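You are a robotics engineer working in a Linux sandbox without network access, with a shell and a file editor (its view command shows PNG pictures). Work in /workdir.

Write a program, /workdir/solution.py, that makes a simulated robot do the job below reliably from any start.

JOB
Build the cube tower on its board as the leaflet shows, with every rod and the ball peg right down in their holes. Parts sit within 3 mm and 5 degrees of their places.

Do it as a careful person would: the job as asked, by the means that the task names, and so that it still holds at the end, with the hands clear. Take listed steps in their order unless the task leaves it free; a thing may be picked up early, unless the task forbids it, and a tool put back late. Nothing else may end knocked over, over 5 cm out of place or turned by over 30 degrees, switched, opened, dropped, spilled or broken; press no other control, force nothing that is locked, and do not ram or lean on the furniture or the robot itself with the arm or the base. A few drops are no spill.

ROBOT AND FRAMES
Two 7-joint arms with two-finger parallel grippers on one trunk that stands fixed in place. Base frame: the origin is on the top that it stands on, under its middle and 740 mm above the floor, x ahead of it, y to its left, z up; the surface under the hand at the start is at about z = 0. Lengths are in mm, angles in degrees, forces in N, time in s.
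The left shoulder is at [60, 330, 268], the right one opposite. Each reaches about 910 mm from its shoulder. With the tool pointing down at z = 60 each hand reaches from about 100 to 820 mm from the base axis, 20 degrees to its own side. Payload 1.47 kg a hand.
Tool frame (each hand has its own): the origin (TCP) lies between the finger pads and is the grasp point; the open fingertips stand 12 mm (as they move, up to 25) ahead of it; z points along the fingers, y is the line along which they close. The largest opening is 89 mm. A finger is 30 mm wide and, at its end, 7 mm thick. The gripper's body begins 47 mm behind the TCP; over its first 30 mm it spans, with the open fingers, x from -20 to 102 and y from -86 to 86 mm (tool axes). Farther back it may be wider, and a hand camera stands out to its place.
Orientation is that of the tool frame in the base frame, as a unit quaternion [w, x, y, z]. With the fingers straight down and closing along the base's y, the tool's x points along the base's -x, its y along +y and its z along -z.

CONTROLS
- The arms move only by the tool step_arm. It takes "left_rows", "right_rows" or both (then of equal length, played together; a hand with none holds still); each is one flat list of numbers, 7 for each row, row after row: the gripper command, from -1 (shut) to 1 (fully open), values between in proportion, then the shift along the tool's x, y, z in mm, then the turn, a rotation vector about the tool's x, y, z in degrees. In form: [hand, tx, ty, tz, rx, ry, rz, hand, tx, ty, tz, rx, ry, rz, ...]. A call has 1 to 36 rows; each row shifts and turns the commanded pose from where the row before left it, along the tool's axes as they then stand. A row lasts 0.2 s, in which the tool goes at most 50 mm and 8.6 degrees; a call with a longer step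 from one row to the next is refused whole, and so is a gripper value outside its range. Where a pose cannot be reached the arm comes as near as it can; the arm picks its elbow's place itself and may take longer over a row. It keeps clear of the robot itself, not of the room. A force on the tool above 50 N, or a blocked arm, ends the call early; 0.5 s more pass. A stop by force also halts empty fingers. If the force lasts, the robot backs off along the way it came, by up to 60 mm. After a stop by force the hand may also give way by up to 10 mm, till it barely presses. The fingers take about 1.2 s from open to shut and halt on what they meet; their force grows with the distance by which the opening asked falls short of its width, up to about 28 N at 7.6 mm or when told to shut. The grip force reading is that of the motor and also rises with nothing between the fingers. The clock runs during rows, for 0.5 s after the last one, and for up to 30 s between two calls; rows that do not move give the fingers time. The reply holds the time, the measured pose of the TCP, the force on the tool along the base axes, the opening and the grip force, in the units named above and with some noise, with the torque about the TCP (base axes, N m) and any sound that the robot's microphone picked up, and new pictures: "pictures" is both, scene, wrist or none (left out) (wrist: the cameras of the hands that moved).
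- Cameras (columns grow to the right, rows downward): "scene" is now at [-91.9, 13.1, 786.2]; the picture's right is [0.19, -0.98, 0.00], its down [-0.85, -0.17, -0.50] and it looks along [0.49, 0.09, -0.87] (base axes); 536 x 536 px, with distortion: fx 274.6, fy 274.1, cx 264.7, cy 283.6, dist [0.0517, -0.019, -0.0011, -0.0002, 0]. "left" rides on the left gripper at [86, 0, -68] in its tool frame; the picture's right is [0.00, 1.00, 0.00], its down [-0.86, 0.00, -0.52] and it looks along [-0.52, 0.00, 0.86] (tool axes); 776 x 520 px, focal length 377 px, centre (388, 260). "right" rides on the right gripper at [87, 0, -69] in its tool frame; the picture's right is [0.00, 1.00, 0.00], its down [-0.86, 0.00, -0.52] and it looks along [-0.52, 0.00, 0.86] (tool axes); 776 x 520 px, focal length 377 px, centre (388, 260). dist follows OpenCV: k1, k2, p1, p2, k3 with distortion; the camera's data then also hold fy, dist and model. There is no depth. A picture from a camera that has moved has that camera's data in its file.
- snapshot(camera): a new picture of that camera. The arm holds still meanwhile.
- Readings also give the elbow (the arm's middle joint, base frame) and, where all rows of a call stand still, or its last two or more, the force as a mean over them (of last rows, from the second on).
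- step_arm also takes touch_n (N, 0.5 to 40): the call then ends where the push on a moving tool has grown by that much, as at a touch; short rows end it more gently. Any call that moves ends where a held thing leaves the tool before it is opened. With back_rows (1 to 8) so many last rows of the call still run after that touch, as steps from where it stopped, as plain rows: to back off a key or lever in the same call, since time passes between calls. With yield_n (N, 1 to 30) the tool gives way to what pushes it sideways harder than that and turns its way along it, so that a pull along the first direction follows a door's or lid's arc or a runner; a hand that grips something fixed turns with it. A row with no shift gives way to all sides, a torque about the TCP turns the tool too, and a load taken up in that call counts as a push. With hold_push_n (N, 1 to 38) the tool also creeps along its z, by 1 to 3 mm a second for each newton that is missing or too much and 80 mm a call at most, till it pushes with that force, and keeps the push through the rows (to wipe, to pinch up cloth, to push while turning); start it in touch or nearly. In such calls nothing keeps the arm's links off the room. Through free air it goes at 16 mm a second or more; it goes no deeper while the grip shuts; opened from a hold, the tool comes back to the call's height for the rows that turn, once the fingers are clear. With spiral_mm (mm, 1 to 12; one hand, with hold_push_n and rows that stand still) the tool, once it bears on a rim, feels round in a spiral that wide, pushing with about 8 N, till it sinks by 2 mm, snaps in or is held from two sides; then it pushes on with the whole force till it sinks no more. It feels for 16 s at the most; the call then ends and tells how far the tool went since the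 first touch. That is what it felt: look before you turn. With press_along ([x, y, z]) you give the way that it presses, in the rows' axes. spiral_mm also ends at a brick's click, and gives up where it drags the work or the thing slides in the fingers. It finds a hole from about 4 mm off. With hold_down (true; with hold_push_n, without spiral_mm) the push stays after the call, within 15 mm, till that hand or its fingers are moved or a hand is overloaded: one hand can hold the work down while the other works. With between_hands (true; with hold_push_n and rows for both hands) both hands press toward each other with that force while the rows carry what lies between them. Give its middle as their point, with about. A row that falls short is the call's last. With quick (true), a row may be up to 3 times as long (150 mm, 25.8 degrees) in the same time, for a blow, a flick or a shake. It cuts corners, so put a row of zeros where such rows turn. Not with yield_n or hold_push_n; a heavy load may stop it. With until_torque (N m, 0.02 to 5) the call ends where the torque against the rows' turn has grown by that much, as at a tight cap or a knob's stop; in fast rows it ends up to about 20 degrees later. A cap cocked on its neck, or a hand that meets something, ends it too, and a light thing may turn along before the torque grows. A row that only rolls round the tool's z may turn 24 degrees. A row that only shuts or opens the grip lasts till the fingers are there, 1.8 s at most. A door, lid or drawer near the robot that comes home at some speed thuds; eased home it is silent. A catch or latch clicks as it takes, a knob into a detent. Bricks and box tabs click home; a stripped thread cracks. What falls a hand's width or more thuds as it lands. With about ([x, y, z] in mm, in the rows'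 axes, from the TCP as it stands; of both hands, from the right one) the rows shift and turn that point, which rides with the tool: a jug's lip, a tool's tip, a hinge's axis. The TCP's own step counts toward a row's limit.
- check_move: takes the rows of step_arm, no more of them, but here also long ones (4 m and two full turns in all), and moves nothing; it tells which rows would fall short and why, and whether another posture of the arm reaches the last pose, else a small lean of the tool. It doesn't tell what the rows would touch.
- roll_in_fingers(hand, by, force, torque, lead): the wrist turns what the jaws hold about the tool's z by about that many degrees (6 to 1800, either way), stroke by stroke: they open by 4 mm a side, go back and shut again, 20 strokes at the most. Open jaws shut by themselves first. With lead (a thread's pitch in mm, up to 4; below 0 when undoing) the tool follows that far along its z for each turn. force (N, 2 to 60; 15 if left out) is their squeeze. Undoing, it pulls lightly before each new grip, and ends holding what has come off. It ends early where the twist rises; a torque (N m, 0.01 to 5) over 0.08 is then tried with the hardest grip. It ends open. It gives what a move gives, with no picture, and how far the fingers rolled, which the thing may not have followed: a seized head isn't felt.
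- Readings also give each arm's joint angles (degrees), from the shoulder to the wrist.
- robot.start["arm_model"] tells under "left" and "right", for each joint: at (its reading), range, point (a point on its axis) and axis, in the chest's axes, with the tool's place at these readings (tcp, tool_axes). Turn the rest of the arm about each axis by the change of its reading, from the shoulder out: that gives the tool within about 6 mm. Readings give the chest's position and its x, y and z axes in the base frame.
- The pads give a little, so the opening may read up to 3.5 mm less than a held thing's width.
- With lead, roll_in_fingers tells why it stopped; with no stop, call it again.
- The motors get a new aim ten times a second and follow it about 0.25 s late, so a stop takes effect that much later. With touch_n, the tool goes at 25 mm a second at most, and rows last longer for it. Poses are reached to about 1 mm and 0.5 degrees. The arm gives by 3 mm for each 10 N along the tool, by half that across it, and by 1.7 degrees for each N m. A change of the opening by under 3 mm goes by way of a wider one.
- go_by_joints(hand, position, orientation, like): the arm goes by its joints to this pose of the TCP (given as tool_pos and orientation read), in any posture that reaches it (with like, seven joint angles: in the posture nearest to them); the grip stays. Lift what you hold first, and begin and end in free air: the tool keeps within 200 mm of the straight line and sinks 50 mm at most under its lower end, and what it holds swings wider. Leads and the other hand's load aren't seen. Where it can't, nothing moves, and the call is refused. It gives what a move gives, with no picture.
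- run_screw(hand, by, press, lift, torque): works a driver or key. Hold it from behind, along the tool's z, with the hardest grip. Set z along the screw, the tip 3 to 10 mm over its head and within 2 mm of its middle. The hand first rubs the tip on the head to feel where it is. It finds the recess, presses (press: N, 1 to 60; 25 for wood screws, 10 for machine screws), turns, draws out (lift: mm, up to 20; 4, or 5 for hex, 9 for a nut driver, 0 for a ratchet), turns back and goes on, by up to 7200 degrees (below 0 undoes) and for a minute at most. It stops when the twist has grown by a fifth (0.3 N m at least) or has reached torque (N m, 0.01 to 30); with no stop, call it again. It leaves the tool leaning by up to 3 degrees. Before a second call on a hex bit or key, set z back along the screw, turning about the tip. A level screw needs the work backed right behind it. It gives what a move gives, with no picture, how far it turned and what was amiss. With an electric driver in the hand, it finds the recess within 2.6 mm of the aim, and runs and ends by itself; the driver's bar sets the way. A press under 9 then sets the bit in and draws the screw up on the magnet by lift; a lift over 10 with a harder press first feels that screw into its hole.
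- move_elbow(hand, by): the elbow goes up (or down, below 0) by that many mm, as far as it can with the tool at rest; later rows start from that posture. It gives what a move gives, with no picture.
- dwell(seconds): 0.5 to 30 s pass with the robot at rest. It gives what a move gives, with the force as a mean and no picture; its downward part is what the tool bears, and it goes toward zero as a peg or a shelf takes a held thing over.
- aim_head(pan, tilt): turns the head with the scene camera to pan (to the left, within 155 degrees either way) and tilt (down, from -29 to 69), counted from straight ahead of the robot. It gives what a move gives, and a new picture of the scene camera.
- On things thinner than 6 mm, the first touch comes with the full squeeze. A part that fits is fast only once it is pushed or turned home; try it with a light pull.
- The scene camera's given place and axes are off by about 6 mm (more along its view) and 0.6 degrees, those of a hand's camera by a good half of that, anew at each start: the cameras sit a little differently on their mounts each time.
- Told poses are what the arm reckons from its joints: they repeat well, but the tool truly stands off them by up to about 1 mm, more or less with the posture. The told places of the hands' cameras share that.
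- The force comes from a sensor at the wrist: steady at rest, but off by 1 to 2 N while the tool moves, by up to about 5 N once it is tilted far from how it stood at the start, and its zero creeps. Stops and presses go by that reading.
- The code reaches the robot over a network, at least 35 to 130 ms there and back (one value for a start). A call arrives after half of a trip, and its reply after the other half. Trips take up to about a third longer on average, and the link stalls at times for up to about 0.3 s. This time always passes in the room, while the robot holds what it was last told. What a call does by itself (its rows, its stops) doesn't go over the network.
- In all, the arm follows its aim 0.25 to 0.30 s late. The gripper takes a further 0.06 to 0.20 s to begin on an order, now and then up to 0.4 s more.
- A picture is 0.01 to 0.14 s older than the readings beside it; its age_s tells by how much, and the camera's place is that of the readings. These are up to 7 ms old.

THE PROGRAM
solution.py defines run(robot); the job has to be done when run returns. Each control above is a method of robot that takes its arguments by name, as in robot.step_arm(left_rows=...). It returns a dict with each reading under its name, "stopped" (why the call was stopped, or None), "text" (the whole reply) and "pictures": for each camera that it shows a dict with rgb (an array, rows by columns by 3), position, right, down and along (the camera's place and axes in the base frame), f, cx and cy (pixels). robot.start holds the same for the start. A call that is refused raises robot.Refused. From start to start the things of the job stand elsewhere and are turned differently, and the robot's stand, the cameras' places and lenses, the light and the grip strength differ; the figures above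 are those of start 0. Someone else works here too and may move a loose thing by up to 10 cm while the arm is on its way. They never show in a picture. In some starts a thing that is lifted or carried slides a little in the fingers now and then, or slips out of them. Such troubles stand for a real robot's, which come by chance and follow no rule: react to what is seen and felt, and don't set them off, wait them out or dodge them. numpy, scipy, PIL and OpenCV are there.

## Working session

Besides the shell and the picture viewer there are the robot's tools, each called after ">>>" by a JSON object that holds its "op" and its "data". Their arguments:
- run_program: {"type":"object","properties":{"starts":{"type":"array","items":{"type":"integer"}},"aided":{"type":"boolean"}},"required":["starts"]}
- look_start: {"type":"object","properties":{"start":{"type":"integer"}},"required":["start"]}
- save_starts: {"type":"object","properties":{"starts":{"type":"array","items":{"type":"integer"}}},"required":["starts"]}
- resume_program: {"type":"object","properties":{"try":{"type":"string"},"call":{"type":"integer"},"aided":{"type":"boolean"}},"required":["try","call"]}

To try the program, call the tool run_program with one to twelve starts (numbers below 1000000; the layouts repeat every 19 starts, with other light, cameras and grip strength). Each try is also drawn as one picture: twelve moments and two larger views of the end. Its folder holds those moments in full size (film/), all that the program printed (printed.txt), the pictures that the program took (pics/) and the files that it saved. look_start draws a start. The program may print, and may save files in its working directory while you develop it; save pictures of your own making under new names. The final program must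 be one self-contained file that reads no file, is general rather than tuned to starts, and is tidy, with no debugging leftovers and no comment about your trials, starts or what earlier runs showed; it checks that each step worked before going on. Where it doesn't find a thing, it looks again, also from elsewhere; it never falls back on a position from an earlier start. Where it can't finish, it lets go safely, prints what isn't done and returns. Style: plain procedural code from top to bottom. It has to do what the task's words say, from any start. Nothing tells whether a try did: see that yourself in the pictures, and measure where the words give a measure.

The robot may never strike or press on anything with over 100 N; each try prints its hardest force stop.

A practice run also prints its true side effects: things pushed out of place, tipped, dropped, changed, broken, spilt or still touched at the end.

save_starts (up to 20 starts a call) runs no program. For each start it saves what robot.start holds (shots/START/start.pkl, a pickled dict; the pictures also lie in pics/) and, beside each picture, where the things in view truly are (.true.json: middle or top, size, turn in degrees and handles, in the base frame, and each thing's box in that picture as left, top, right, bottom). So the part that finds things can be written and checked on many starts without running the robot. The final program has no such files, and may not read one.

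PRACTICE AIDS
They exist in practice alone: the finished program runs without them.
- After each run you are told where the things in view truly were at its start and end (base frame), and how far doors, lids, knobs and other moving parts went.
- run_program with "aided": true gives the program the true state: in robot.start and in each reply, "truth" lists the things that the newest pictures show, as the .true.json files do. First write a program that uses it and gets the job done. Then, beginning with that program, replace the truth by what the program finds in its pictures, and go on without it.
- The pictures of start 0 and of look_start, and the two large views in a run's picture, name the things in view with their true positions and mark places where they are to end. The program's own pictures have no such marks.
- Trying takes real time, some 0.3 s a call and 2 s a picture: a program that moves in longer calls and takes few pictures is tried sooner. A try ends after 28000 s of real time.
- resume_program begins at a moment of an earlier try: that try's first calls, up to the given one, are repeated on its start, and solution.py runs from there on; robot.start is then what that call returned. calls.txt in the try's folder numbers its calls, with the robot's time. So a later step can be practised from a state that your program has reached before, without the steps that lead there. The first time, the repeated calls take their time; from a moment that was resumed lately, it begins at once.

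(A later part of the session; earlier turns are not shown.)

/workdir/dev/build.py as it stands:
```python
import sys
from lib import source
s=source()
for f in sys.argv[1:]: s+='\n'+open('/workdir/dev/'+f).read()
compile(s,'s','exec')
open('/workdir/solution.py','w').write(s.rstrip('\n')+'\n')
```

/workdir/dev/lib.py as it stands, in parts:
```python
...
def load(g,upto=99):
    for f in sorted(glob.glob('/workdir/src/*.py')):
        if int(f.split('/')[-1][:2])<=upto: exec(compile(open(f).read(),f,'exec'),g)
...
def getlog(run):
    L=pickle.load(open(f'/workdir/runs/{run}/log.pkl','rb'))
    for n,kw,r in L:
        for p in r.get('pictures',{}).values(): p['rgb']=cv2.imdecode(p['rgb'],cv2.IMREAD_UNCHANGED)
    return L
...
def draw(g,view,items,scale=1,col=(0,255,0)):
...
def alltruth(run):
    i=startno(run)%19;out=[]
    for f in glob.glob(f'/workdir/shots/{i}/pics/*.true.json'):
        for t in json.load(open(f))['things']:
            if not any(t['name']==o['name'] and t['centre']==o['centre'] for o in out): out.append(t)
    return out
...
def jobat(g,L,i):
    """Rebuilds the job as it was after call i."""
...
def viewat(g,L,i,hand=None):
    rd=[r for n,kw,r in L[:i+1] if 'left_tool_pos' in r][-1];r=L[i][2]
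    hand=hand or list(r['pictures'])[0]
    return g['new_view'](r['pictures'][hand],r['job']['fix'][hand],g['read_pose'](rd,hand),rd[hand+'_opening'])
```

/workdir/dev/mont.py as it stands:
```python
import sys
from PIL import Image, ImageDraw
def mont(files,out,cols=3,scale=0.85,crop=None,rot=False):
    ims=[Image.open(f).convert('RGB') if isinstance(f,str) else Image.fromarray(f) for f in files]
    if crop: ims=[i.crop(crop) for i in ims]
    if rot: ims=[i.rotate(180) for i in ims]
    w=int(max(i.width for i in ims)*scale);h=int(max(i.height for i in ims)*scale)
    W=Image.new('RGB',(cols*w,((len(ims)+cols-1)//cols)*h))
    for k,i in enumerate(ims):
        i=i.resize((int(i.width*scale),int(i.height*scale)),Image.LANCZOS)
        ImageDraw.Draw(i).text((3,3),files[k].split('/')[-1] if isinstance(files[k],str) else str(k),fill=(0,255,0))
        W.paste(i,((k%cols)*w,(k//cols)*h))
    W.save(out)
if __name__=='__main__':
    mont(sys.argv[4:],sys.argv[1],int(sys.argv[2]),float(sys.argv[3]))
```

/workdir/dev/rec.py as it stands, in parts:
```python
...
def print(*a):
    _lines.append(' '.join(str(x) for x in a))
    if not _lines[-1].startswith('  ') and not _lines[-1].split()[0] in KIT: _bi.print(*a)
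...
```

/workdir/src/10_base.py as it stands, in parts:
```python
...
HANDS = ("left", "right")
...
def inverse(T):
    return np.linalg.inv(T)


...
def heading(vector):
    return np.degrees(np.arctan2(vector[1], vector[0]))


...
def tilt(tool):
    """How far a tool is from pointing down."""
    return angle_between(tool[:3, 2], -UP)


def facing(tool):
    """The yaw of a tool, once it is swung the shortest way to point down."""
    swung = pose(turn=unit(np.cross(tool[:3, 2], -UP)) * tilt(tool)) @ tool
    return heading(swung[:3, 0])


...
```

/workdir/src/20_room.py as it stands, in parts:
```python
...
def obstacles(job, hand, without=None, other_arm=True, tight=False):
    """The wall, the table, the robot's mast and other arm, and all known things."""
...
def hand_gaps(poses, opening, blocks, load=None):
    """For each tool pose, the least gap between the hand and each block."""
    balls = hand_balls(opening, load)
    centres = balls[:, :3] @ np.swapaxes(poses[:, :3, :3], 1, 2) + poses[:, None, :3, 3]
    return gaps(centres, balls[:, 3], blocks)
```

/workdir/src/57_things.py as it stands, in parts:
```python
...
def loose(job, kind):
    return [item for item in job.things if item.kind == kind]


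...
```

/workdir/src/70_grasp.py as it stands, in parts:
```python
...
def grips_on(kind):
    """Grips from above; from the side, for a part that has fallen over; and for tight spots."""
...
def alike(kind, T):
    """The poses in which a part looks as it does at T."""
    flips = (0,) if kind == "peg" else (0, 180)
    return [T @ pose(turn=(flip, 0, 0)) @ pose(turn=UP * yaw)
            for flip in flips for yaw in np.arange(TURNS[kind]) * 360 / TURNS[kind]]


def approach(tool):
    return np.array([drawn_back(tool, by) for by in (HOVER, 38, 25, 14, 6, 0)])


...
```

```bash
cd /workdir/dev; cat lib.py rec.py exp6.py t_stuck.py show.py
```

```text
import glob,pickle,json,sys,numpy as np,cv2
sys.path.insert(0,'/workdir/dev')
from mont import mont
def source(upto=99):
    return ''.join(open(f).read() for f in sorted(glob.glob('/workdir/src/*.py')) if int(f.split('/')[-1][:2])<=upto)
def load(g,upto=99):
    for f in sorted(glob.glob('/workdir/src/*.py')):
        if int(f.split('/')[-1][:2])<=upto: exec(compile(open(f).read(),f,'exec'),g)
def shot(i): return pickle.load(open(f'/workdir/shots/{i}/start.pkl','rb'))
def truth(i):
    return json.load(open(f'/workdir/shots/{i}/pics/000_scene.true.json'))['things']
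def getlog(run):
    L=pickle.load(open(f'/workdir/runs/{run}/log.pkl','rb'))
    for n,kw,r in L:
        for p in r.get('pictures',{}).values(): p['rgb']=cv2.imdecode(p['rgb'],cv2.IMREAD_UNCHANGED)
    return L
def getviews(run): return pickle.load(open(f'/workdir/runs/{run}/views.pkl','rb'))
import os
def surveys(): return sorted([d for d in os.listdir('/workdir/runs') if os.path.exists(f'/workdir/runs/{d}/views.pkl') and d!='005_start1'],key=lambda d:int(d.split('start')[1])%19)
def startno(run): return int(run.split('start')[1])
def draw(g,view,items,scale=1,col=(0,255,0)):
    im=view.raw['rgb'].copy();im[view.clear<0.5]=im[view.clear<0.5]*0.6+np.array([0,0,80])
    im=cv2.resize(im,None,fx=scale,fy=scale,interpolation=cv2.INTER_CUBIC)
    for it in items:
        if it.kind=='leaflet': continue
        P=g['apply'](it.T,g['outline'](it.kind,g['apply'](g['inverse'](it.T),view.T[:3,3]))[0])
        P=P[~g['hidden'](P,view.T[:3,3],g['blocks_of'](it),-1.6)]
        for p in (g['project'](view,P)+.5)*scale-.5:
            if abs(p).max()<5000: cv2.circle(im,tuple(np.int32(p*4)),3,col,-1,shift=2)
    return im
def alltruth(run):
    i=startno(run)%19;out=[]
    for f in glob.glob(f'/workdir/shots/{i}/pics/*.true.json'):
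        for t in json.load(open(f))['things']:
            if not any(t['name']==o['name'] and t['centre']==o['centre'] for o in out): out.append(t)
    return out
KN={'tower board':'board','rod rack':'rack','red three-cube link':'red','brown two-cube link':'brown','brown cube':'cube','yellow ball peg':'peg','silver rod':'rod'}
def jobat(g,L,i):
    """Rebuilds the job as it was after call i."""
    from types import SimpleNamespace as NS
    st=L[i][2]['job'];rd=[r for n,kw,r in L[:i+1] if 'left_tool_pos' in r][-1]
    job=NS(robot=None,reading=rd,things=[g['thing'](k,T.copy()) for k,T in st['things']],built=[g['thing'](k,T.copy()) for k,T in st['built']],unseen=[],failed=[],lost_at=None,given_up=0,busy=st.get('busy'),wall=st['wall'],arm={h:g['new_arm'](L[0][2],h) for h in g['HANDS']})
    job.board=[t for t in job.things if t.kind=='board'][0]
    for h,a in job.arm.items():
        a.camera_fix=st['fix'][h];a.aim=g['read_pose'](rd,h);a.opening=st['opening'][h] if 'opening' in st else rd[h+'_opening']
        a.load=st['load'][h] and g['thing'](*st['load'][h])
    racks=[t for t in job.things if t.kind=='rack']
    for t in job.things:
        if t.kind=='rod' and racks and abs(t.T[2,2])>.9 and abs(t.T[2,3]-32)<3:
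            t.rack=min(racks,key=lambda r:g['distance'](r.T,t.T));t.hole=int(np.linalg.norm(g['apply'](t.rack.T,g['RACK_HOLES'])-t.T[:3,3],axis=1).argmin())
    job.slots=g['slots_of'](job)[len(job.built):]
    return job
def viewat(g,L,i,hand=None):
    rd=[r for n,kw,r in L[:i+1] if 'left_tool_pos' in r][-1];r=L[i][2]
    hand=hand or list(r['pictures'])[0]
    return g['new_view'](r['pictures'][hand],r['job']['fix'][hand],g['read_pose'](rd,hand),rd[hand+'_opening'])

# ======== dev recorder
import pickle as _pickle, time as _time, traceback as _tb, builtins as _bi
_lines=[]
def print(*a):
    _lines.append(' '.join(str(x) for x in a))
    if not _lines[-1].startswith('  ') and not _lines[-1].split()[0] in KIT: _bi.print(*a)
class _Rec:
    def __init__(s,robot):
        s.job=None;s._r=robot;s.start=robot.start;s.Refused=robot.Refused;s.log=[('start',{},s._slim(robot.start))]
    def _slim(s,r):
        d=dict(r)
        if 'pictures' in d:
            d['pictures']={k:{**p,'rgb':cv2.imencode('.png',p['rgb'])[1]} for k,p in d['pictures'].items()}
        return d
    def _state(s):
        j=s.job
        return dict(things=[(i.kind,i.T.copy()) for i in j.things],built=[(i.kind,i.T.copy()) for i in j.built],wall=getattr(j,'wall',None),
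                    fix={h:a.camera_fix for h,a in j.arm.items()},load={h:a.load and (a.load.kind,a.load.T.copy()) for h,a in j.arm.items()},
                    aim={h:a.aim.copy() for h,a in j.arm.items()},opening={h:a.opening for h,a in j.arm.items()},busy=j.busy,line=len(_lines))
    def __getattr__(s,name):
        f=getattr(s._r,name)
        def call(**kw):
            try: r=f(**kw)
            except s.Refused as e:
                s.log.append((name,kw,{'refused':str(e)}));raise
            s.log.append((name,kw,s._slim(r)));s.log[-1][2]['where']=[fr.name for fr in _tb.extract_stack()[:-1]]
            if s.job is not None: s.log[-1][2]['job']=s._state()
            return r
        return call
_run=run
_learn=learn_table
def learn_table(job):
    job.robot.job=job;_learn(job)
def run(robot):
    rec=_Rec(robot);t=_time.time()
    try: _run(rec)
    finally:
        _pickle.dump(rec.log,open('log.pkl','wb'))
        open('lines.txt','w').write('\n'.join(_lines)+'\n')
        print('real %.0f s, cpu %.0f s, calls %d'%(_time.time()-t,_time.process_time(),len(rec.log)))

# forced drops: parts are laid/dropped on purpose so that the recovery is exercised
_take=take
def take(job, plan):
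    _take(job, plan)
    n=len(job.built);done=job.__dict__.setdefault('dropped',set())
    if 'rng' not in job.__dict__: job.rng=np.random.default_rng(int(abs(job.robot.start['left_joint angles'][0])*10+abs(job.board.T[0,3])*100))
    rng=job.rng
    if n in done or n not in DROPS: return
    done.add(n);hand=plan.hand;arm=job.arm[hand]
    src=arm.aim.copy();share=rng.choice(SHARES);z=rng.uniform(src[2,3],200)
    p=src[:3,3]+(job.board.T[:3,3]-src[:3,3])*share;p[2]=z
    goal=shifted(src,p-src[:3,3]);kind=arm.load.kind
    turn=(0,-TILT,0) if kind in('rod','peg','cube') else (rng.choice([-1,1])*TILT*1.6,0,0)
    go_to_any(job,hand,[shifted(goal,UP*k)@pose(turn=np.array(turn)*s) for s in (1,-1,0) for k in (0,30,60,100)])
    job.lost_at=arm.aim[:3,3].copy();arm.load=None
    set_grip(job,hand,89.0)
    raise Trouble('dropped %s %d at %s call %d'%(kind,n,job.lost_at.round(),len(job.robot.log)))
DROPS=(0,3,4,7,10,13,16,17);SHARES=[0.2,0.35,0.5];TILT=35
from lib import *
import time
load(globals());G=globals()
np.set_printoptions(suppress=True,linewidth=200,precision=1)
for run_,i in (('012_start39',505),('012_start43',400),('012_start39',165)):
    L=getlog(run_)
    while 'job' not in L[i][2] or any(L[i][2]['job']['load'].values()): i+=1
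    job=jobat(G,L,i);S=slots_of(job)
    for it in list(job.things):
        if it.kind in WIDTH and abs(it.T[2,2])<.5:
            slot=[s for s in job.slots if s.kind==it.kind][0];t=time.time()
            p=plan_grasp(job,it,slot)
            print(run_,i,len(job.built),it.kind,it.T[:3,3],p and (p.hand,round(p.cost),p.tight,p.grip.direct,round(tilt(p.take.place@p.grip.T)),round(tilt(p.grip.T)),p.grip.width,p.take.opening,bool(p.put)),'%.0fs'%(time.time()-t))
            if p:
                ld=thing(it.kind,inverse(p.grip.T),width=p.grip.width,taken=p.take.place@p.grip.T)
                print('    ',[(round(tilt(w)),round(angle_between((w@ld.T)[:3,2],UP)),w[:3,3]) for w in ways_to_set_down(ld)])
for kind in ('red','brown'):
  for g in grips_on(kind)[7:]:
    for nm,T in (('up',pose((0,0,14))),('side',pose((0,0,14),(90,0,0)))):
        pl=min(alike(kind,T),key=lambda p:tilt(p@g.T));tool=pl@g.T
        if tilt(tool)>50: continue
        own=[(T_,h,r,-3.) for T_,h,r,_ in blocks_of(thing(kind,T))]
        ld=thing(kind,inverse(g.T),width=g.width,taken=tool)
        print(kind,nm,'pick',round(tilt(tool)),'grip',round(tilt(g.T)),'y',g.T[:3,1].round(),'table %.1f own %.1f'%tuple(hand_gaps(approach(tool),g.width+8,b).min() for b in ([block(pose((0,0,-500)),(3000,3000,500),margin=.3)],own)),[(round(tilt(w)),round(angle_between((w@ld.T)[:3,2],UP))) for w in ways_to_set_down(ld)[:-1]])
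from lib import *
load(globals())
L=getlog(sys.argv[1]);a,b=int(sys.argv[2]),int(sys.argv[3])
for i,(n,kw,r) in list(enumerate(L))[a:b]:
    h='left' if 'left_rows' in kw else 'right' if 'right_rows' in kw else kw.get('hand')
    w='/'.join(x for x in r.get('where',[])[6:] if x not in('run','glide','swing'))
    if h and 'refused' not in r:
        print(i,r['t'],w,h,r[h+'_tool_pos'],np.round(r[h+'_joint angles']).astype(int).tolist(),r[h+'_opening'],r[h+'_force'],r['stopped'] or '',[ (k,r[k]) for k in r if 'reach' in k] or '')
    else: print(i,n,w,r.get('refused',''))
```

```bash
cd /workdir/dev; cat > t_leafrod.py <<'E'
from lib import *
load(globals());G=globals()
np.set_printoptions(suppress=True,linewidth=200,precision=1)
L=getlog('012_start39');i=505
while 'job' not in L[i][2] or any(L[i][2]['job']['load'].values()): i+=1
job=jobat(G,L,i)
it=[t for t in job.things if t.kind=='rod' and abs(t.T[2,2])<.5][0]
lf=loose(job,'leaflet')[0]
print(it.T,lf.T,inverse(lf.T)@it.T,sep='\n')
for t in alltruth('012_start39'):
    if 'leaf' in t['name'] or 'stand' in t['name']: print(t)
for g in grips_on('rod'):
    pls=[p for p in alike('rod',it.T) if tilt(p@g.T)<50]
    if not pls: continue
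    for hand in HANDS:
        b=obstacles(job,hand,it,job.busy==hand,True)
        best=max(((hand_gaps(approach(p@g.T),g.width+5,b).min(0),p) for p in pls),key=lambda x:x[0].min())
        print(hand,round(tilt(g.T)),g.width,g.direct,round(tilt(best[1]@g.T)),best[0].min().round(1),best[0].argmin(),len(b))
for j in range(i-12,i+1):
    if L[j][2].get('pictures'):
        h=list(L[j][2]['pictures'])[0];last=j
v=viewat(G,L,last);cv2.imwrite('/workdir/v/a.png',draw(G,v,job.things,1.5)[...,::-1])
E
python3 t_leafrod.py
```

```text
[[  0.   -1.    0.  565.9]
 [  0.    0.    1.   83.2]
 [ -1.    0.    0.    5. ]
 [  0.    0.    0.    1. ]]
[[ -0.    1.    0.  572.8]
 [ -1.   -0.   -0.   42.3]
 [ -0.    0.    1.    0. ]
 [  0.    0.    0.    1. ]]
[[ -0.    0.   -1.  -40.8]
 [ -0.   -1.   -0.   -7.6]
 [ -1.    0.    0.    5. ]
 [  0.    0.    0.    1. ]]
left 48 10.0 True 46 -17.6 1 48
right 48 10.0 True 46 -17.6 1 81
left 90 10.0 True 0 -7.8 12 48
right 90 10.0 True 0 -7.8 45 81
left 80 10.0 True 22 -4.8 21 48
right 80 10.0 True 22 -4.8 54 81
left 70 10.0 True 20 -8.0 12 48
right 70 10.0 True 20 -8.0 45 81
left 90 10.0 True 0 -7.8 12 48
right 90 10.0 True 0 -7.8 45 81
left 90 48.0 False 20 -4.1 21 48
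right 90 48.0 False 20 -4.1 54 81
left 90 48.0 False 40 -2.4 21 48
right 90 48.0 False 40 -2.4 54 81
left 90 48.0 False 40 -2.4 21 48
right 90 48.0 False 40 -2.4 54 81
```

View /workdir/v/a.png

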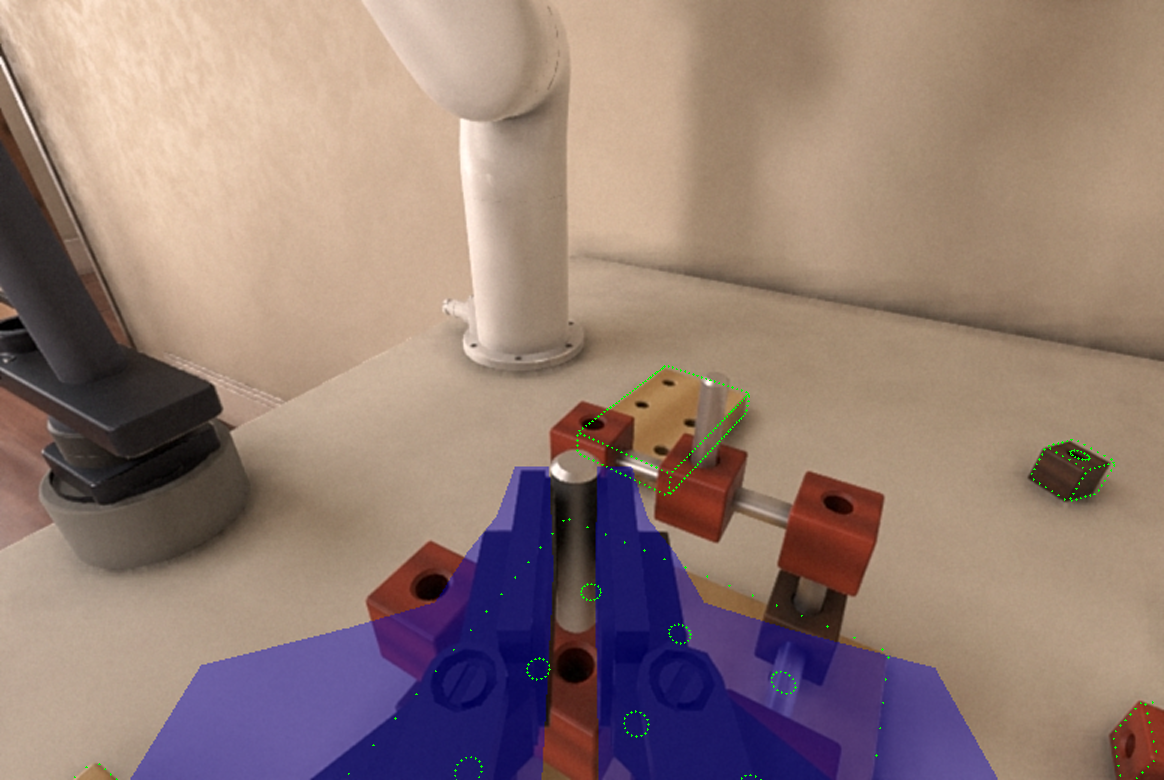

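```bash
cd /workdir/dev; cat >> t_leafrod.py <<'E'
b=obstacles(job,'left',it,True,True)
for k in (11,12,13,14,21): print(k,b[k][0][:3,3],b[k][1:])
for g in grips_on('rod')[-3:]:
  for p in alike('rod',it.T):
    if tilt(p@g.T)<50:
        r=hand_gaps(approach(p@g.T),g.width+5,b).min(0)
        print(round(tilt(p@g.T)),round(facing(p@g.T)),(p@g.T)[:3,3],[(k,round(r[k],1)) for k in np.flatnonzero(r<1)])
E
python3 t_leafrod.py | tail -38
```

```text
right 90 48.0 False 40 -2.4 54 81
left 90 48.0 False 40 -2.4 21 48
right 90 48.0 False 40 -2.4 54 81
11 [  68.5 -260.4  267.8] (array([0., 0., 0.]), np.float64(50.0), 28)
12 [ 100.3 -262.2  324.5] (array([0., 0., 0.]), np.float64(48.0), 28)
13 [ 129.2 -267.8  376.8] (array([0., 0., 0.]), np.float64(48.0), 28)
14 [ 142.7 -339.9  416.1] (array([0., 0., 0.]), np.float64(52.0), 28)
21 [ 386.8 -301.5  355.9] (array([0., 0., 0.]), np.float64(48.0), 28)
0 -1 [565.9  83.2  26. ] [(np.int64(45), np.float64(-25.6)), (np.int64(46), np.float64(-27.5))]
20 -1 [573.1  83.1  24.7] [(np.int64(1), np.float64(-0.2)), (np.int64(45), np.float64(-30.1)), (np.int64(46), np.float64(-50.5))]
40 -1 [579.4  83.   21.1] [(np.int64(1), np.float64(-5.3)), (np.int64(45), np.float64(-55.6)), (np.int64(46), np.float64(-72.1))]
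40 -1 [552.4  83.4  21.1] [(np.int64(1), np.float64(-4.1)), (np.int64(54), np.float64(-12.1)), (np.int64(55), np.float64(-2.8)), (np.int64(57), np.float64(-0.5))]
20 -1 [558.8  83.3  24.7] [(np.int64(1), np.float64(-0.2)), (np.int64(45), np.float64(-2.5)), (np.int64(54), np.float64(-4.1)), (np.int64(55), np.float64(-1.6))]
0 179 [565.9  83.2  26. ] [(np.int64(45), np.float64(-4.7))]
20 179 [558.8  83.3  24.7] [(np.int64(1), np.float64(-0.2)), (np.int64(45), np.float64(-1.4)), (np.int64(54), np.float64(-4.1)), (np.int64(55), np.float64(-1.6))]
40 179 [552.4  83.4  21.1] [(np.int64(1), np.float64(-5.3)), (np.int64(54), np.float64(-12.1)), (np.int64(55), np.float64(-2.8)), (np.int64(57), np.float64(-0.5))]
40 179 [579.4  83.   21.1] [(np.int64(1), np.float64(-4.1)), (np.int64(45), np.float64(-55.6)), (np.int64(46), np.float64(-34.2))]
20 179 [573.1  83.1  24.7] [(np.int64(1), np.float64(-0.2)), (np.int64(45), np.float64(-8.7))]
0 -1 [578.9  83.1  26. ] [(np.int64(45), np.float64(-26.6)), (np.int64(46), np.float64(-29.0))]
20 -1 [585.3  83.   20.3] [(np.int64(1), np.float64(-4.6)), (np.int64(45), np.float64(-27.6)), (np.int64(46), np.float64(-62.8))]
40 -1 [589.4  82.9  12.7] [(np.int64(1), np.float64(-13.6)), (np.int64(45), np.float64(-51.9)), (np.int64(46), np.float64(-82.0))]
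40 -1 [562.4  83.3  29.4] [(np.int64(45), np.float64(-1.9)), (np.int64(54), np.float64(-2.4)), (np.int64(55), np.float64(0.0))]
20 -1 [571.   83.2  29.2] [(np.int64(45), np.float64(-10.8))]
0 179 [552.9  83.4  26. ] [(np.int64(54), np.float64(-8.5)), (np.int64(55), np.float64(-2.7)), (np.int64(57), np.float64(0.5))]
20 179 [546.5  83.5  20.3] [(np.int64(1), np.float64(-4.6)), (np.int64(54), np.float64(-14.1)), (np.int64(55), np.float64(-2.7)), (np.int64(57), np.float64(-5.0))]
40 179 [542.5  83.5  12.7] [(np.int64(1), np.float64(-13.6)), (np.int64(44), np.float64(-7.1)), (np.int64(54), np.float64(-17.7)), (np.int64(55), np.float64(-2.8)), (np.int64(56), np.float64(-1.1)), (np.int64(57), np.float64(-10.3)), (np.int64(74), np.float64(0.6))]
40 179 [569.5  83.2  29.4] [(np.int64(45), np.float64(-55.3)), (np.int64(46), np.float64(-25.0)), (np.int64(54), np.float64(-1.0)), (np.int64(55), np.float64(0.6))]
20 179 [560.9  83.3  29.2] [(np.int64(54), np.float64(-6.1)), (np.int64(55), np.float64(-2.6))]
0 -1 [552.9  83.4  26. ] [(np.int64(45), np.float64(-25.9)), (np.int64(46), np.float64(-14.5)), (np.int64(54), np.float64(-8.5)), (np.int64(55), np.float64(-2.7)), (np.int64(57), np.float64(0.5))]
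20 -1 [560.9  83.3  29.2] [(np.int64(45), np.float64(-29.8)), (np.int64(46), np.float64(-38.3)), (np.int64(54), np.float64(-6.1)), (np.int64(55), np.float64(-2.6))]
40 -1 [569.5  83.2  29.4] [(np.int64(45), np.float64(-55.3)), (np.int64(46), np.float64(-62.1)), (np.int64(54), np.float64(-1.0)), (np.int64(55), np.float64(0.6))]
40 -1 [542.5  83.5  12.7] [(np.int64(1), np.float64(-12.5)), (np.int64(54), np.float64(-17.7)), (np.int64(55), np.float64(-2.8)), (np.int64(56), np.float64(-1.1)), (np.int64(57), np.float64(-10.3)), (np.int64(74), np.float64(0.6))]
20 -1 [546.5  83.5  20.3] [(np.int64(1), np.float64(-4.6)), (np.int64(54), np.float64(-14.1)), (np.int64(55), np.float64(-2.7)), (np.int64(57), np.float64(-5.0))]
0 179 [578.9  83.1  26. ] [(np.int64(45), np.float64(-12.9))]
20 179 [571.   83.2  29.2] [(np.int64(45), np.float64(-9.7))]
40 179 [562.4  83.3  29.4] [(np.int64(45), np.float64(-1.9)), (np.int64(54), np.float64(-2.4)), (np.int64(55), np.float64(0.0))]
40 179 [589.4  82.9  12.7] [(np.int64(1), np.float64(-12.5)), (np.int64(45), np.float64(-51.9)), (np.int64(46), np.float64(-42.5))]
20 179 [585.3  83.   20.3] [(np.int64(1), np.float64(-4.6)), (np.int64(45), np.float64(-21.5)), (np.int64(46), np.float64(-7.6))]
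```

```bash
cd /workdir/dev; sed -i 's/^DROPS=.*/DROPS=(4,5,10,11,14,16,17);SHARES=[0.2,0.35,0.5];TILT=35/' exp6.py; python3 build.py exp6.py rec.py
```

```text
(no output)
```

>>> {"op": "run_program", "data": {"starts": [48,52,54], "aided": true}}

```text
start 48: the program ran to its end; ended at 845 s after 498 calls; force stops 0; side effects: none; picture: runs/013_start48/film.png
truly, at the start (base frame, mm): silver rod middle [304.0, 186.0, 32.0], turned -92.0 degrees; silver rod middle [302.0, 142.0, 32.0], turned -92.0 degrees; silver rod middle [300.0, 98.0, 32.0], turned -92.0 degrees; silver rod middle [348.0, 184.0, 32.0], turned -92.0 degrees; brown two-cube link middle [437.0, 123.0, 14.0], turned -103.0 degrees; brown two-cube link middle [510.0, 65.0, 14.0], turned -81.0 degrees; silver rod middle [346.0, 140.0, 32.0], turned -92.0 degrees; silver rod middle [344.0, 96.0, 32.0], turned -92.0 degrees; silver rod middle [234.0, -300.0, 32.0], turned -77.0 degrees; red three-cube link middle [472.0, -324.0, 14.0], turned 15.0 degrees; red three-cube link middle [348.0, -454.0, 14.0], turned -2.0 degrees; silver rod middle [244.0, -343.0, 32.0], turned -77.0 degrees; red three-cube link middle [463.0, -233.0, 14.0], turned 32.0 degrees; brown cube middle [310.0, 308.0, 14.0], turned 100.0 degrees; yellow ball peg middle [287.0, -333.0, 29.0], turned -77.0 degrees; tower board middle [335.0, -80.0, 10.0], turned -90.0 degrees
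truly, at the end (base frame, mm): silver rod middle [285.0, -130.0, 33.0], turned -101.0 degrees; brown two-cube link middle [385.0, -80.0, 60.0], turned -90.0 degrees; brown two-cube link middle [285.0, -80.0, 60.0], turned -90.0 degrees; silver rod middle [385.0, -130.0, 33.0], turned -120.0 degrees; red three-cube link middle [336.0, -30.0, 114.0], turned 0.0 degrees; red three-cube link middle [335.0, -130.0, 114.0], turned 0.0 degrees; red three-cube link middle [336.0, -80.0, 168.0], turned 90.0 degrees; brown cube middle [336.0, -80.0, 222.0], turned 0.0 degrees; yellow ball peg middle [336.0, -79.0, 245.0], turned -30.0 degrees; rod rack middle [324.0, 141.0, 10.0], turned -92.0 degrees; rod rack middle [256.0, -295.0, 10.0], turned -77.0 degrees
Trying again: dropped brown 4 at [475.  36. 101.] call 113
Trying another way: it found no way there; nothing moved
Trying again: dropped brown 5 at [432. -22. 110.] call 151
Trying again: the brown link slipped out of the fingers
Trying again: stopped in row 2 (left hand): the held thing left the tool; the commanded pose is now the measured one
Trying again: dropped red 10 at [ 438. -203.  143.] call 262
Trying again: dropped red 11 at [ 344. -323.  106.] call 297
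Trying again: dropped red 14 at [ 405. -170.  211.] call 362
Trying again: the red link slipped out of the fingers
Trying again: stopped in row 2 (right hand): the held thing left the tool; the commanded pose is now the measured one
Trying again: dropped cube 16 at [317. 231. 185.] call 430
Trying again: dropped peg 17 at [ 297. -282.  148.] call 470
The tower is built.
real 1068 s, cpu 80 s, calls 499

start 52: the program ran to its end; ended at 1186 s after 662 calls; force stops 0; side effects: none; picture: runs/013_start52/film.png
truly, at the start (base frame, mm): silver rod middle [314.0, 159.0, 32.0], turned -100.0 degrees; silver rod middle [306.0, 116.0, 32.0], turned -100.0 degrees; silver rod middle [298.0, 72.0, 32.0], turned -100.0 degrees; silver rod middle [357.0, 151.0, 32.0], turned -100.0 degrees; brown two-cube link middle [461.0, 93.0, 14.0], turned 114.0 degrees; brown two-cube link middle [163.0, 259.0, 14.0], turned -86.0 degrees; silver rod middle [349.0, 108.0, 32.0], turned -100.0 degrees; silver rod middle [342.0, 65.0, 32.0], turned -100.0 degrees; silver rod middle [334.0, -228.0, 32.0], turned -77.0 degrees; silver rod middle [344.0, -271.0, 32.0], turned -77.0 degrees; red three-cube link middle [497.0, -151.0, 14.0], turned 117.0 degrees; red three-cube link middle [527.0, -388.0, 14.0], turned 28.0 degrees; silver rod middle [353.0, -314.0, 32.0], turned -77.0 degrees; silver rod middle [377.0, -218.0, 32.0], turned -77.0 degrees; red three-cube link middle [133.0, -183.0, 14.0], turned -103.0 degrees; silver rod middle [387.0, -261.0, 32.0], turned -77.0 degrees
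truly, at the end (base frame, mm): silver rod middle [285.0, -130.0, 87.0], turned -119.0 degrees; silver rod middle [285.0, -130.0, 33.0], turned -121.0 degrees; brown two-cube link middle [385.0, -80.0, 60.0], turned 90.0 degrees; brown two-cube link middle [285.0, -80.0, 60.0], turned -90.0 degrees; silver rod middle [385.0, -130.0, 87.0], turned -120.0 degrees; silver rod middle [385.0, -130.0, 33.0], turned -61.0 degrees; red three-cube link middle [335.0, -30.0, 114.0], turned 0.0 degrees; red three-cube link middle [335.0, -130.0, 114.0], turned 180.0 degrees; silver rod middle [385.0, -30.0, 33.0], turned -60.0 degrees; red three-cube link middle [335.0, -80.0, 168.0], turned -90.0 degrees; brown cube middle [335.0, -80.0, 222.0], turned 0.0 degrees; yellow ball peg middle [341.0, -187.0, 9.0], turned -42.0 degrees; rod rack middle [328.0, 113.0, 10.0], turned -100.0 degrees; rod rack middle [365.0, -266.0, 10.0], turned -77.0 degrees
Trying again: dropped brown 4 at [417.  33. 165.] call 109
Trying again: no free way for the right hand
Trying again: dropped brown 5 at [224. 135. 129.] call 142
Trying again: the brown link has to be gripped another way
Trying again: dropped red 10 at [ 440. -126.  119.] call 263
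Trying again: dropped red 11 at [ 205. -143.  190.] call 295
Trying again: dropped red 14 at [ 247. -100.  229.] call 363
Trying again: the fingers did not close on the cube
Trying again: dropped cube 16 at [394.  85. 150.] call 431
Trying again: it found no way there; nothing moved
Trying again: it found no way there; nothing moved
Trying again: it found no way there; nothing moved
Trying again: it found no way there; nothing moved
Trying again: dropped peg 17 at [ 301. -159.  233.] call 478
Trying again: no ball peg can be gripped
Trying again: no ball peg can be gripped
Trying again: no ball peg can be gripped
Trying again: no ball peg can be gripped
Trying again: no ball peg can be gripped
Trying again: no ball peg can be gripped
Trying again: the ball peg is no longer where it was
Trying again: the ball peg is no longer where it was
Trying again: the ball peg is no longer where it was
Trying again: the ball peg is no longer where it was
Trying again: the ball peg is no longer where it was
Not done; still to put in: ball peg
real 1500 s, cpu 149 s, calls 663

start 54: the program ran to its end; ended at 1357 s after 711 calls; force stops 0; side effects: none; picture: runs/013_start54/film.png
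truly, at the start (base frame, mm): silver rod middle [228.0, 116.0, 32.0], turned -115.0 degrees; silver rod middle [210.0, 76.0, 32.0], turned -115.0 degrees; silver rod middle [192.0, 36.0, 32.0], turned -115.0 degrees; silver rod middle [268.0, 98.0, 32.0], turned -115.0 degrees; brown two-cube link middle [382.0, 98.0, 14.0], turned -172.0 degrees; brown two-cube link middle [589.0, 165.0, 14.0], turned -129.0 degrees; silver rod middle [250.0, 58.0, 32.0], turned -115.0 degrees; silver rod middle [232.0, 18.0, 32.0], turned -115.0 degrees; silver rod middle [186.0, -295.0, 32.0], turned -69.0 degrees; silver rod middle [202.0, -336.0, 32.0], turned -69.0 degrees; red three-cube link middle [521.0, -235.0, 14.0], turned -104.0 degrees; red three-cube link middle [468.0, -474.0, 14.0], turned 68.0 degrees; silver rod middle [218.0, -377.0, 32.0], turned -69.0 degrees; silver rod middle [227.0, -279.0, 32.0], turned -69.0 degrees; red three-cube link middle [468.0, -81.0, 14.0], turned -106.0 degrees; silver rod middle [243.0, -320.0, 32.0], turned -69.0 degrees
truly, at the end (base frame, mm): silver rod middle [335.0, -179.0, 141.0], turned -120.0 degrees; brown two-cube link middle [285.0, -129.0, 60.0], turned -90.0 degrees; brown two-cube link middle [385.0, -130.0, 60.0], turned 90.0 degrees; silver rod middle [285.0, -179.0, 33.0], turned -40.0 degrees; red three-cube link middle [335.0, -79.0, 114.0], turned 180.0 degrees; red three-cube link middle [335.0, -179.0, 114.0], turned 180.0 degrees; silver rod middle [335.0, -80.0, 141.0], turned 0.0 degrees; red three-cube link middle [290.0, -388.0, 31.0], turned 106.0 degrees; silver rod middle [242.0, -323.0, 32.0], turned -68.0 degrees; brown cube middle [482.0, 159.0, 14.0], turned -142.0 degrees; yellow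 ball peg middle [272.0, -304.0, 9.0], turned -24.0 degrees; rod rack middle [230.0, 67.0, 10.0], turned -115.0 degrees; rod rack middle [223.0, -328.0, 10.0], turned -69.0 degrees
Trying again: dropped brown 4 at [358. -16. 172.] call 116
Trying again: the brown link has to be gripped another way
Trying again: dropped brown 5 at [ 321. -315.  116.] call 174
Trying again: the brown link has to be gripped another way
Trying again: the brown link has to be gripped another way
Trying again: dropped red 10 at [ 402. -106.  158.] call 334
Trying again: the red link has to be gripped another way
Trying again: dropped red 11 at [ 401. -302.  191.] call 388
Trying again: the rod is no longer where it was
Trying again: dropped red 14 at [ 319. -366.   87.] call 483
Trying another way: it found no way there; nothing moved
Trying another way: it found no way there; nothing moved
Trying another way: it found no way there; nothing moved
Trying another way: no free way for the left hand
Trying another way: it found no way there; nothing moved
Trying another way: it found no way there; nothing moved
Trying another way: it found no way there; nothing moved
Trying another way: it found no way there; nothing moved
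Trying another way: it found no way there; nothing moved
Not done; still to put in: red link, rod, cube, ball peg
real 1689 s, cpu 232 s, calls 712
```

```bash
cd /workdir; tail -60 runs/013_start52/lines.txt | cut -c1-150; echo ------; tail -70 runs/013_start54/lines.txt | cut -c1-150
```

```text
      -0.3
   built [-0.1 -1.1 -1.1] [-0.2  0.   0.1] 0.84 1.0
rod left 0 [313.3 160.3  32. ] 649.7 0
   load [-0.1 -0.7 -0.2] [ 0.8 -0.3  0. ] [0.85, 0.57, 0.35]
   seat [-0.4 -0.6] 0.79 0.88
      -0.7
   built [-0.6 -0.8 -0.2] [-0.7 -0.5 -0. ] 0.61 1.0
cube left 0 [509.1 231.2  14. ] 675.1 2
Trying again: the fingers did not close on the cube
  fallen cube [424.5 172.5  14. ] 0 False 0.79
cube left 0 [424.5 172.5  14. ] 702.5 3
Trying again: dropped cube 16 at [394.  85. 150.] call 431
  fallen cube [508.8  99.   14. ] 90 False 0.83
cube left 90 [508.8  99.   14. ] 731.9 23
Trying again: it found no way there; nothing moved
Trying again: it found no way there; nothing moved
Trying again: it found no way there; nothing moved
Trying again: it found no way there; nothing moved
   load [ 0.3 -0.6 -1.3] [0.4 2.  0.1] [0.95, 0.95, 0.33]
   seat [ 0.3 -0.4] 1.0 0.09
      -2.5
   built [-0.7 -0.4 -3. ] [-0.2 -2.5  0.2] 1.0 0.86
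peg left 0 [ 266.3 -238.1   30. ] 775.0 8
Trying again: dropped peg 17 at [ 301. -159.  233.] call 478
  fallen peg [ 348.5 -181.5   12. ] 76 False 0.97
Trying again: no ball peg can be gripped
  fallen peg [ 348.4 -181.8   12. ] 76 False 1.0
Trying again: no ball peg can be gripped
  fallen peg [ 348.3 -181.6   12.3] 0 True 0.86
Trying again: no ball peg can be gripped
  fallen peg [ 348.4 -181.7   11.8] 0 True 0.9
Trying again: no ball peg can be gripped
  fallen peg [ 348.6 -181.6   12.4] 50 True 0.9
Trying again: no ball peg can be gripped
  fallen peg [ 348.6 -181.8   12.4] 49 True 0.88
Trying again: no ball peg can be gripped
  fallen peg [ 350.  -178.7   30. ] 0 False 0.39
peg right 12 [ 346.1 -176.7   30. ] 924.5 25
Trying again: the ball peg is no longer where it was
  fallen peg [ 350.  -184.7   30. ] 0 False 0.45
peg right 12 [ 348.5 -176.2   30. ] 951.2 26
Trying again: the ball peg is no longer where it was
  fallen peg [ 352.8 -182.9   35.7] 45 True 0.35
  fallen peg [336.6 -80.5 255. ] 0 False 0.25
  fallen peg [ 348.5 -184.2   30. ] 0 False 0.51
peg right 24 [ 348.5 -184.2   30. ] 1017.8 33
Trying again: the ball peg is no longer where it was
  fallen peg [ 349.7 -183.2   38.6] 46 True 0.31
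  fallen peg [331.5 -79.9 255. ] 0 False 0.32
  fallen peg [335.6 -79.4 255. ] 0 False 0.0
  fallen peg [335.6 -79.4 255. ] 0 False 0.0
peg right 24 [ 364.  -179.4   30. ] 1096.7 25
Trying again: the ball peg is no longer where it was
  fallen peg [ 352.7 -183.1   35.8] 47 True 0.28
  fallen peg [336.8 -81.1 255. ] 0 False 0.23
  fallen peg [ 349.8 -189.    36.2] 49 True 0.28
  fallen peg [335.6 -79.4 255. ] 0 False 0.0
peg right 12 [ 363.8 -179.4   30. ] 1174.8 30
Trying again: the ball peg is no longer where it was
Not done; still to put in: ball peg
------
  fallen peg [ 267.7 -296.3   12. ] 76 False 0.88
  fallen rod [ 299.7 -324.     5. ] 90 False 0.44
  fallen red [ 320.7 -287.3   18.6] 20 True 0.78
  fallen rod [ 392.1 -215.7   25. ] 90 False 0.43
red right 24 [ 319.4 -288.8   17.2] 744.2 25
   load [0.3 0.2 1.7] [ 0.3 -0.1 -0.1] [0.81, 0.4, 0.29]
   seat [-1.9  1.5] 0.79 1.0
   seat [-0.7  1.2] 0.76 0.79
      -0.2
   built [-0.2  1.6 -0.6] [0.1 0.7 0. ] 0.75 1.0
rod left 0 [ 243.4 -319.7   32. ] 771.7 11
Trying again: the rod is no longer where it was
rod left 12 [ 218.5 -376.3   32. ] 799.5 15
   load [ 0.2  0.3 -1.7] [-0.8 -0.9 -0. ] [0.79, 0.78, 0.61]
   seat [-0.4  1. ] 0.75 0.93
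      -1.5
   built [0.2 0.6 0.6] [0.8 1.5 0. ] 0.76 1.0
rod left 12 [228.5 115.9  32. ] 826.4 10
   load [0.  0.6 0.2] [-0.7 -0.6 -0. ] [0.87, 0.42, 0.42]
   seat [0.5 0.8] 0.83 1.0
      -0.0
   built [ 0.7  0.4 -0. ] [-0.1  0.4  0. ] 0.63 1.0
red right 0 [ 310.  -494.1   14. ] 849.8 5
Trying again: dropped red 14 at [ 319. -366.   87.] call 483
  fallen rod [ 304.3 -437.8   24. ] 0 False 0.65
  fallen red [ 291.4 -386.9   52.8] 93 True 0.16
  fallen red [ 338.  -133.7  168. ] 0 False 0.1
Trying another way: it found no way there; nothing moved
  fallen red [ 334.9 -130.6  168. ] 0 False 0.0
  fallen red [ 321.7 -419.4   91.5] 90 True 0.14
  fallen red [ 334.9 -130.6  168. ] 0 False 0.0
  fallen red [ 334.1 -129.9  168. ] 90 False 0.33
  fallen red [ 256.  -461.8   64. ] 46 True 0.24
  fallen red [ 334.9 -130.6  168. ] 0 False 0.0
  fallen red [ 334.9 -130.6  168. ] 0 False 0.0
  fallen red [ 332.9 -131.9  168. ] 0 False 0.11
  fallen red [ 335.9 -128.2  168. ] 90 False 0.18
  fallen red [ 334.9 -130.6  168. ] 0 False 0.0
  fallen red [ 334.9 -130.6  168. ] 0 False 0.0
  fallen red [ 334.9 -130.6  168. ] 0 False 0.0
Trying another way: it found no way there; nothing moved
Trying another way: it found no way there; nothing moved
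  fallen red [ 334.9 -130.6  168. ] 0 False 0.0
Trying another way: no free way for the left hand
  fallen red [ 334.9 -130.6  168. ] 0 False 0.0
  fallen red [ 334.9 -130.6  168. ] 0 False 0.0
  fallen red [ 335.2 -131.4  168. ] 0 False 0.06
Trying another way: it found no way there; nothing moved
Trying another way: it found no way there; nothing moved
Trying another way: it found no way there; nothing moved
  fallen red [ 334.9 -130.6  168. ] 0 False 0.0
  fallen rod [ 282.2 -727.3    5. ] 90 False 0.36
  fallen red [ 313.3 -462.1   51.5] 89 True 0.22
  fallen rod [ 445.6 -206.3   17.9] 129 True 0.34
  fallen red [ 334.9 -130.6  168. ] 0 False 0.0
  fallen rod [ 335.  -178.9   44. ] 0 False 0.44
  fallen red [ 334.8 -130.6  168. ] 90 False 0.23
  fallen red [ 279.5 -461.8   56.7] 45 True 0.14
  fallen red [ 334.9 -130.6  168. ] 0 False 0.0
  fallen red [ 334.9 -130.6  168. ] 0 False 0.0
  fallen red [ 334.9 -130.6  168. ] 0 False 0.0
  fallen red [ 340.5 -131.3  168. ] 0 False 0.12
  fallen red [ 334.9 -130.6  168. ] 0 False 0.0
  fallen red [ 334.9 -130.6  168. ] 0 False 0.0
  fallen red [ 334.9 -130.6  168. ] 0 False 0.0
Trying another way: it found no way there; nothing moved
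Trying another way: it found no way there; nothing moved
  fallen red [ 334.9 -130.6  168. ] 0 False 0.0
  fallen red [ 334.9 -130.6  168. ] 0 False 0.0
Not done; still to put in: red link, rod, cube, ball peg
```

View /workdir/runs/013_start52/film.png

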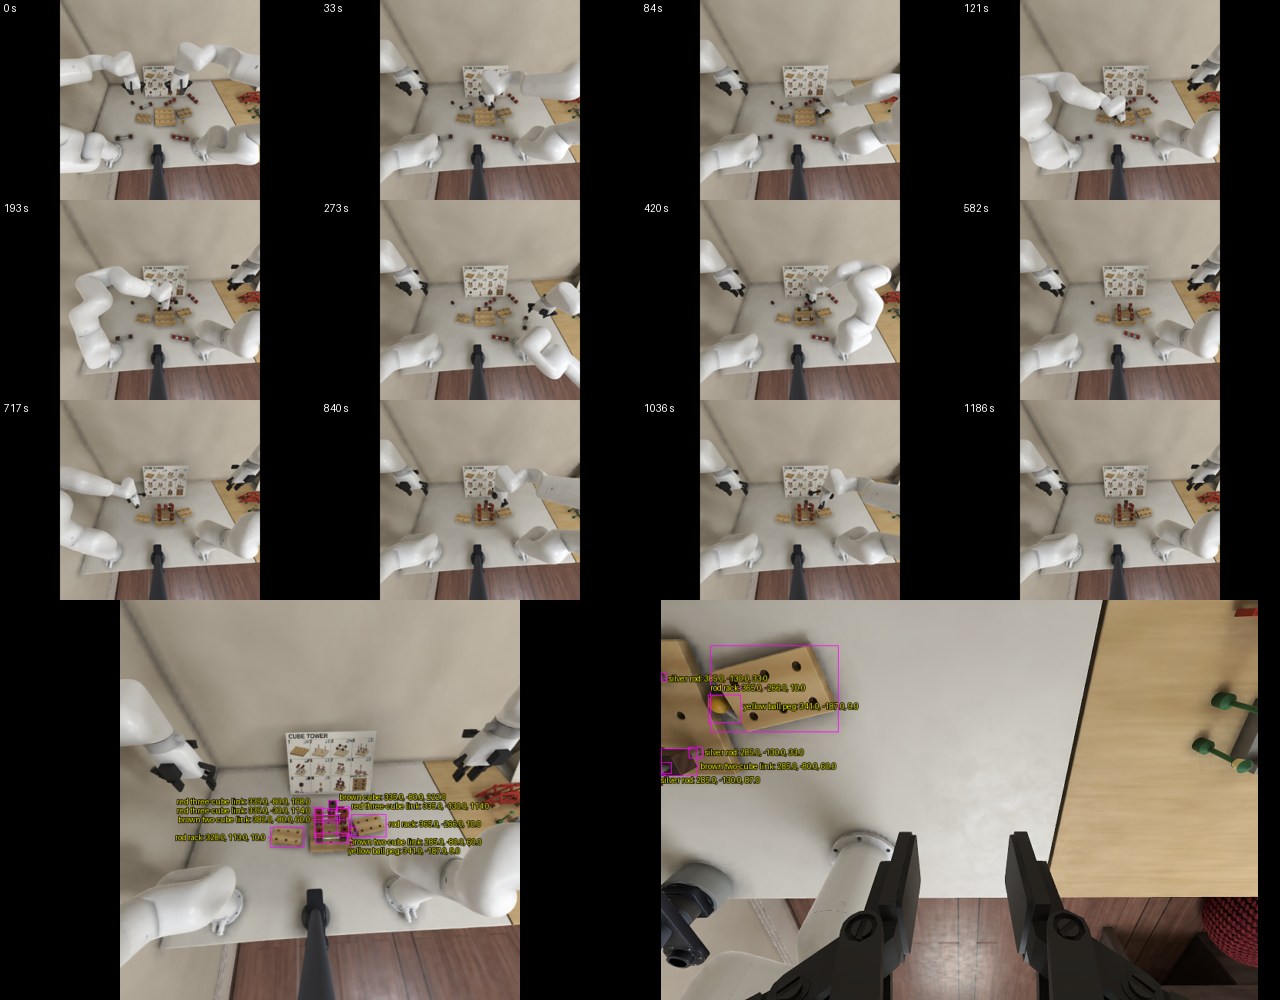

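View /workdir/runs/013_start54/film.png

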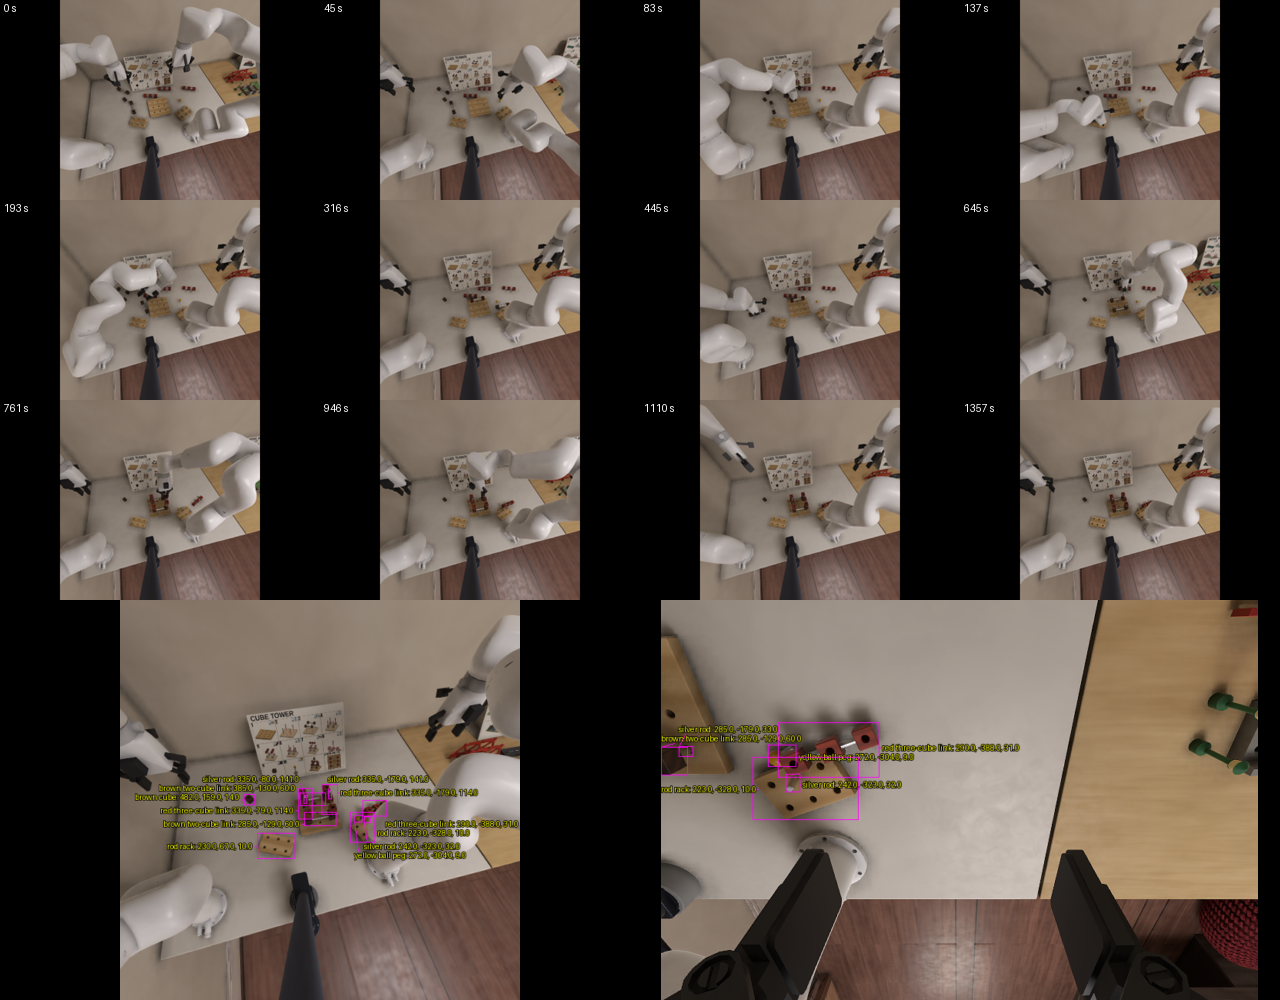

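```bash
cd /workdir/dev; cat > t_54.py <<'E'
from lib import *
load(globals());G=globals()
np.set_printoptions(suppress=True,linewidth=200,precision=1)
L=getlog('013_start54')
idx=[i for i,(n,kw,r) in enumerate(L) if r.get('pictures') and 'job' in r and 'take' in r['where'] and 765<[x for x in L[:i+1] if 't' in x[2]][-1][2]['t']<790]
print(idx)
i=idx[0];job=jobat(G,L,i);v=viewat(G,L,i)
for t in job.things: print(t.kind,t.T[:3,3],round(heading(t.T[:3,0])))
ims=[draw(G,v,job.things,1)]
j2=jobat(G,L,i+1)
print([ (t.kind,t.T[:3,3],round(heading(t.T[:3,0]))) for t in j2.things])
ims.append(draw(G,v,j2.things,1))
cv2.imwrite('/workdir/v/a.png',np.hstack(ims)[...,::-1])
E
python3 t_54.py
```

```text
[431]
board [ 334.9 -130.6   10. ] 0
leaflet [ 570.  -130.3    0. ] -90
rack [ 222.8 -327.6   10. ] 111
rack [230.1  66.7  10. ] 65
cube [482.5 158.4  14. ] 36
rod [ 218.  -376.5   32. ] 111
rod [228.5 115.9  32. ] 65
red [ 309.2 -494.1   14. ] 118
peg [ 267.5 -297.8   12. ] 2
rod [ 243.4 -319.7   32. ] 111
[('board', array([ 334.9, -130.6,   10. ]), 0), ('leaflet', array([ 570. , -130.3,    0. ]), -90), ('rack', array([ 222.7, -328. ,   10. ]), 111), ('rack', array([230.1,  66.7,  10. ]), 65), ('cube', array([482.5, 158.4,  14. ]), 36), ('rod', array([ 218., -377.,   32.]), 111), ('rod', array([228.5, 115.9,  32. ]), 65), ('red', array([ 309.2, -494.1,   14. ]), 118), ('peg', array([ 267.9, -297.4,   12. ]), 2)]
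```

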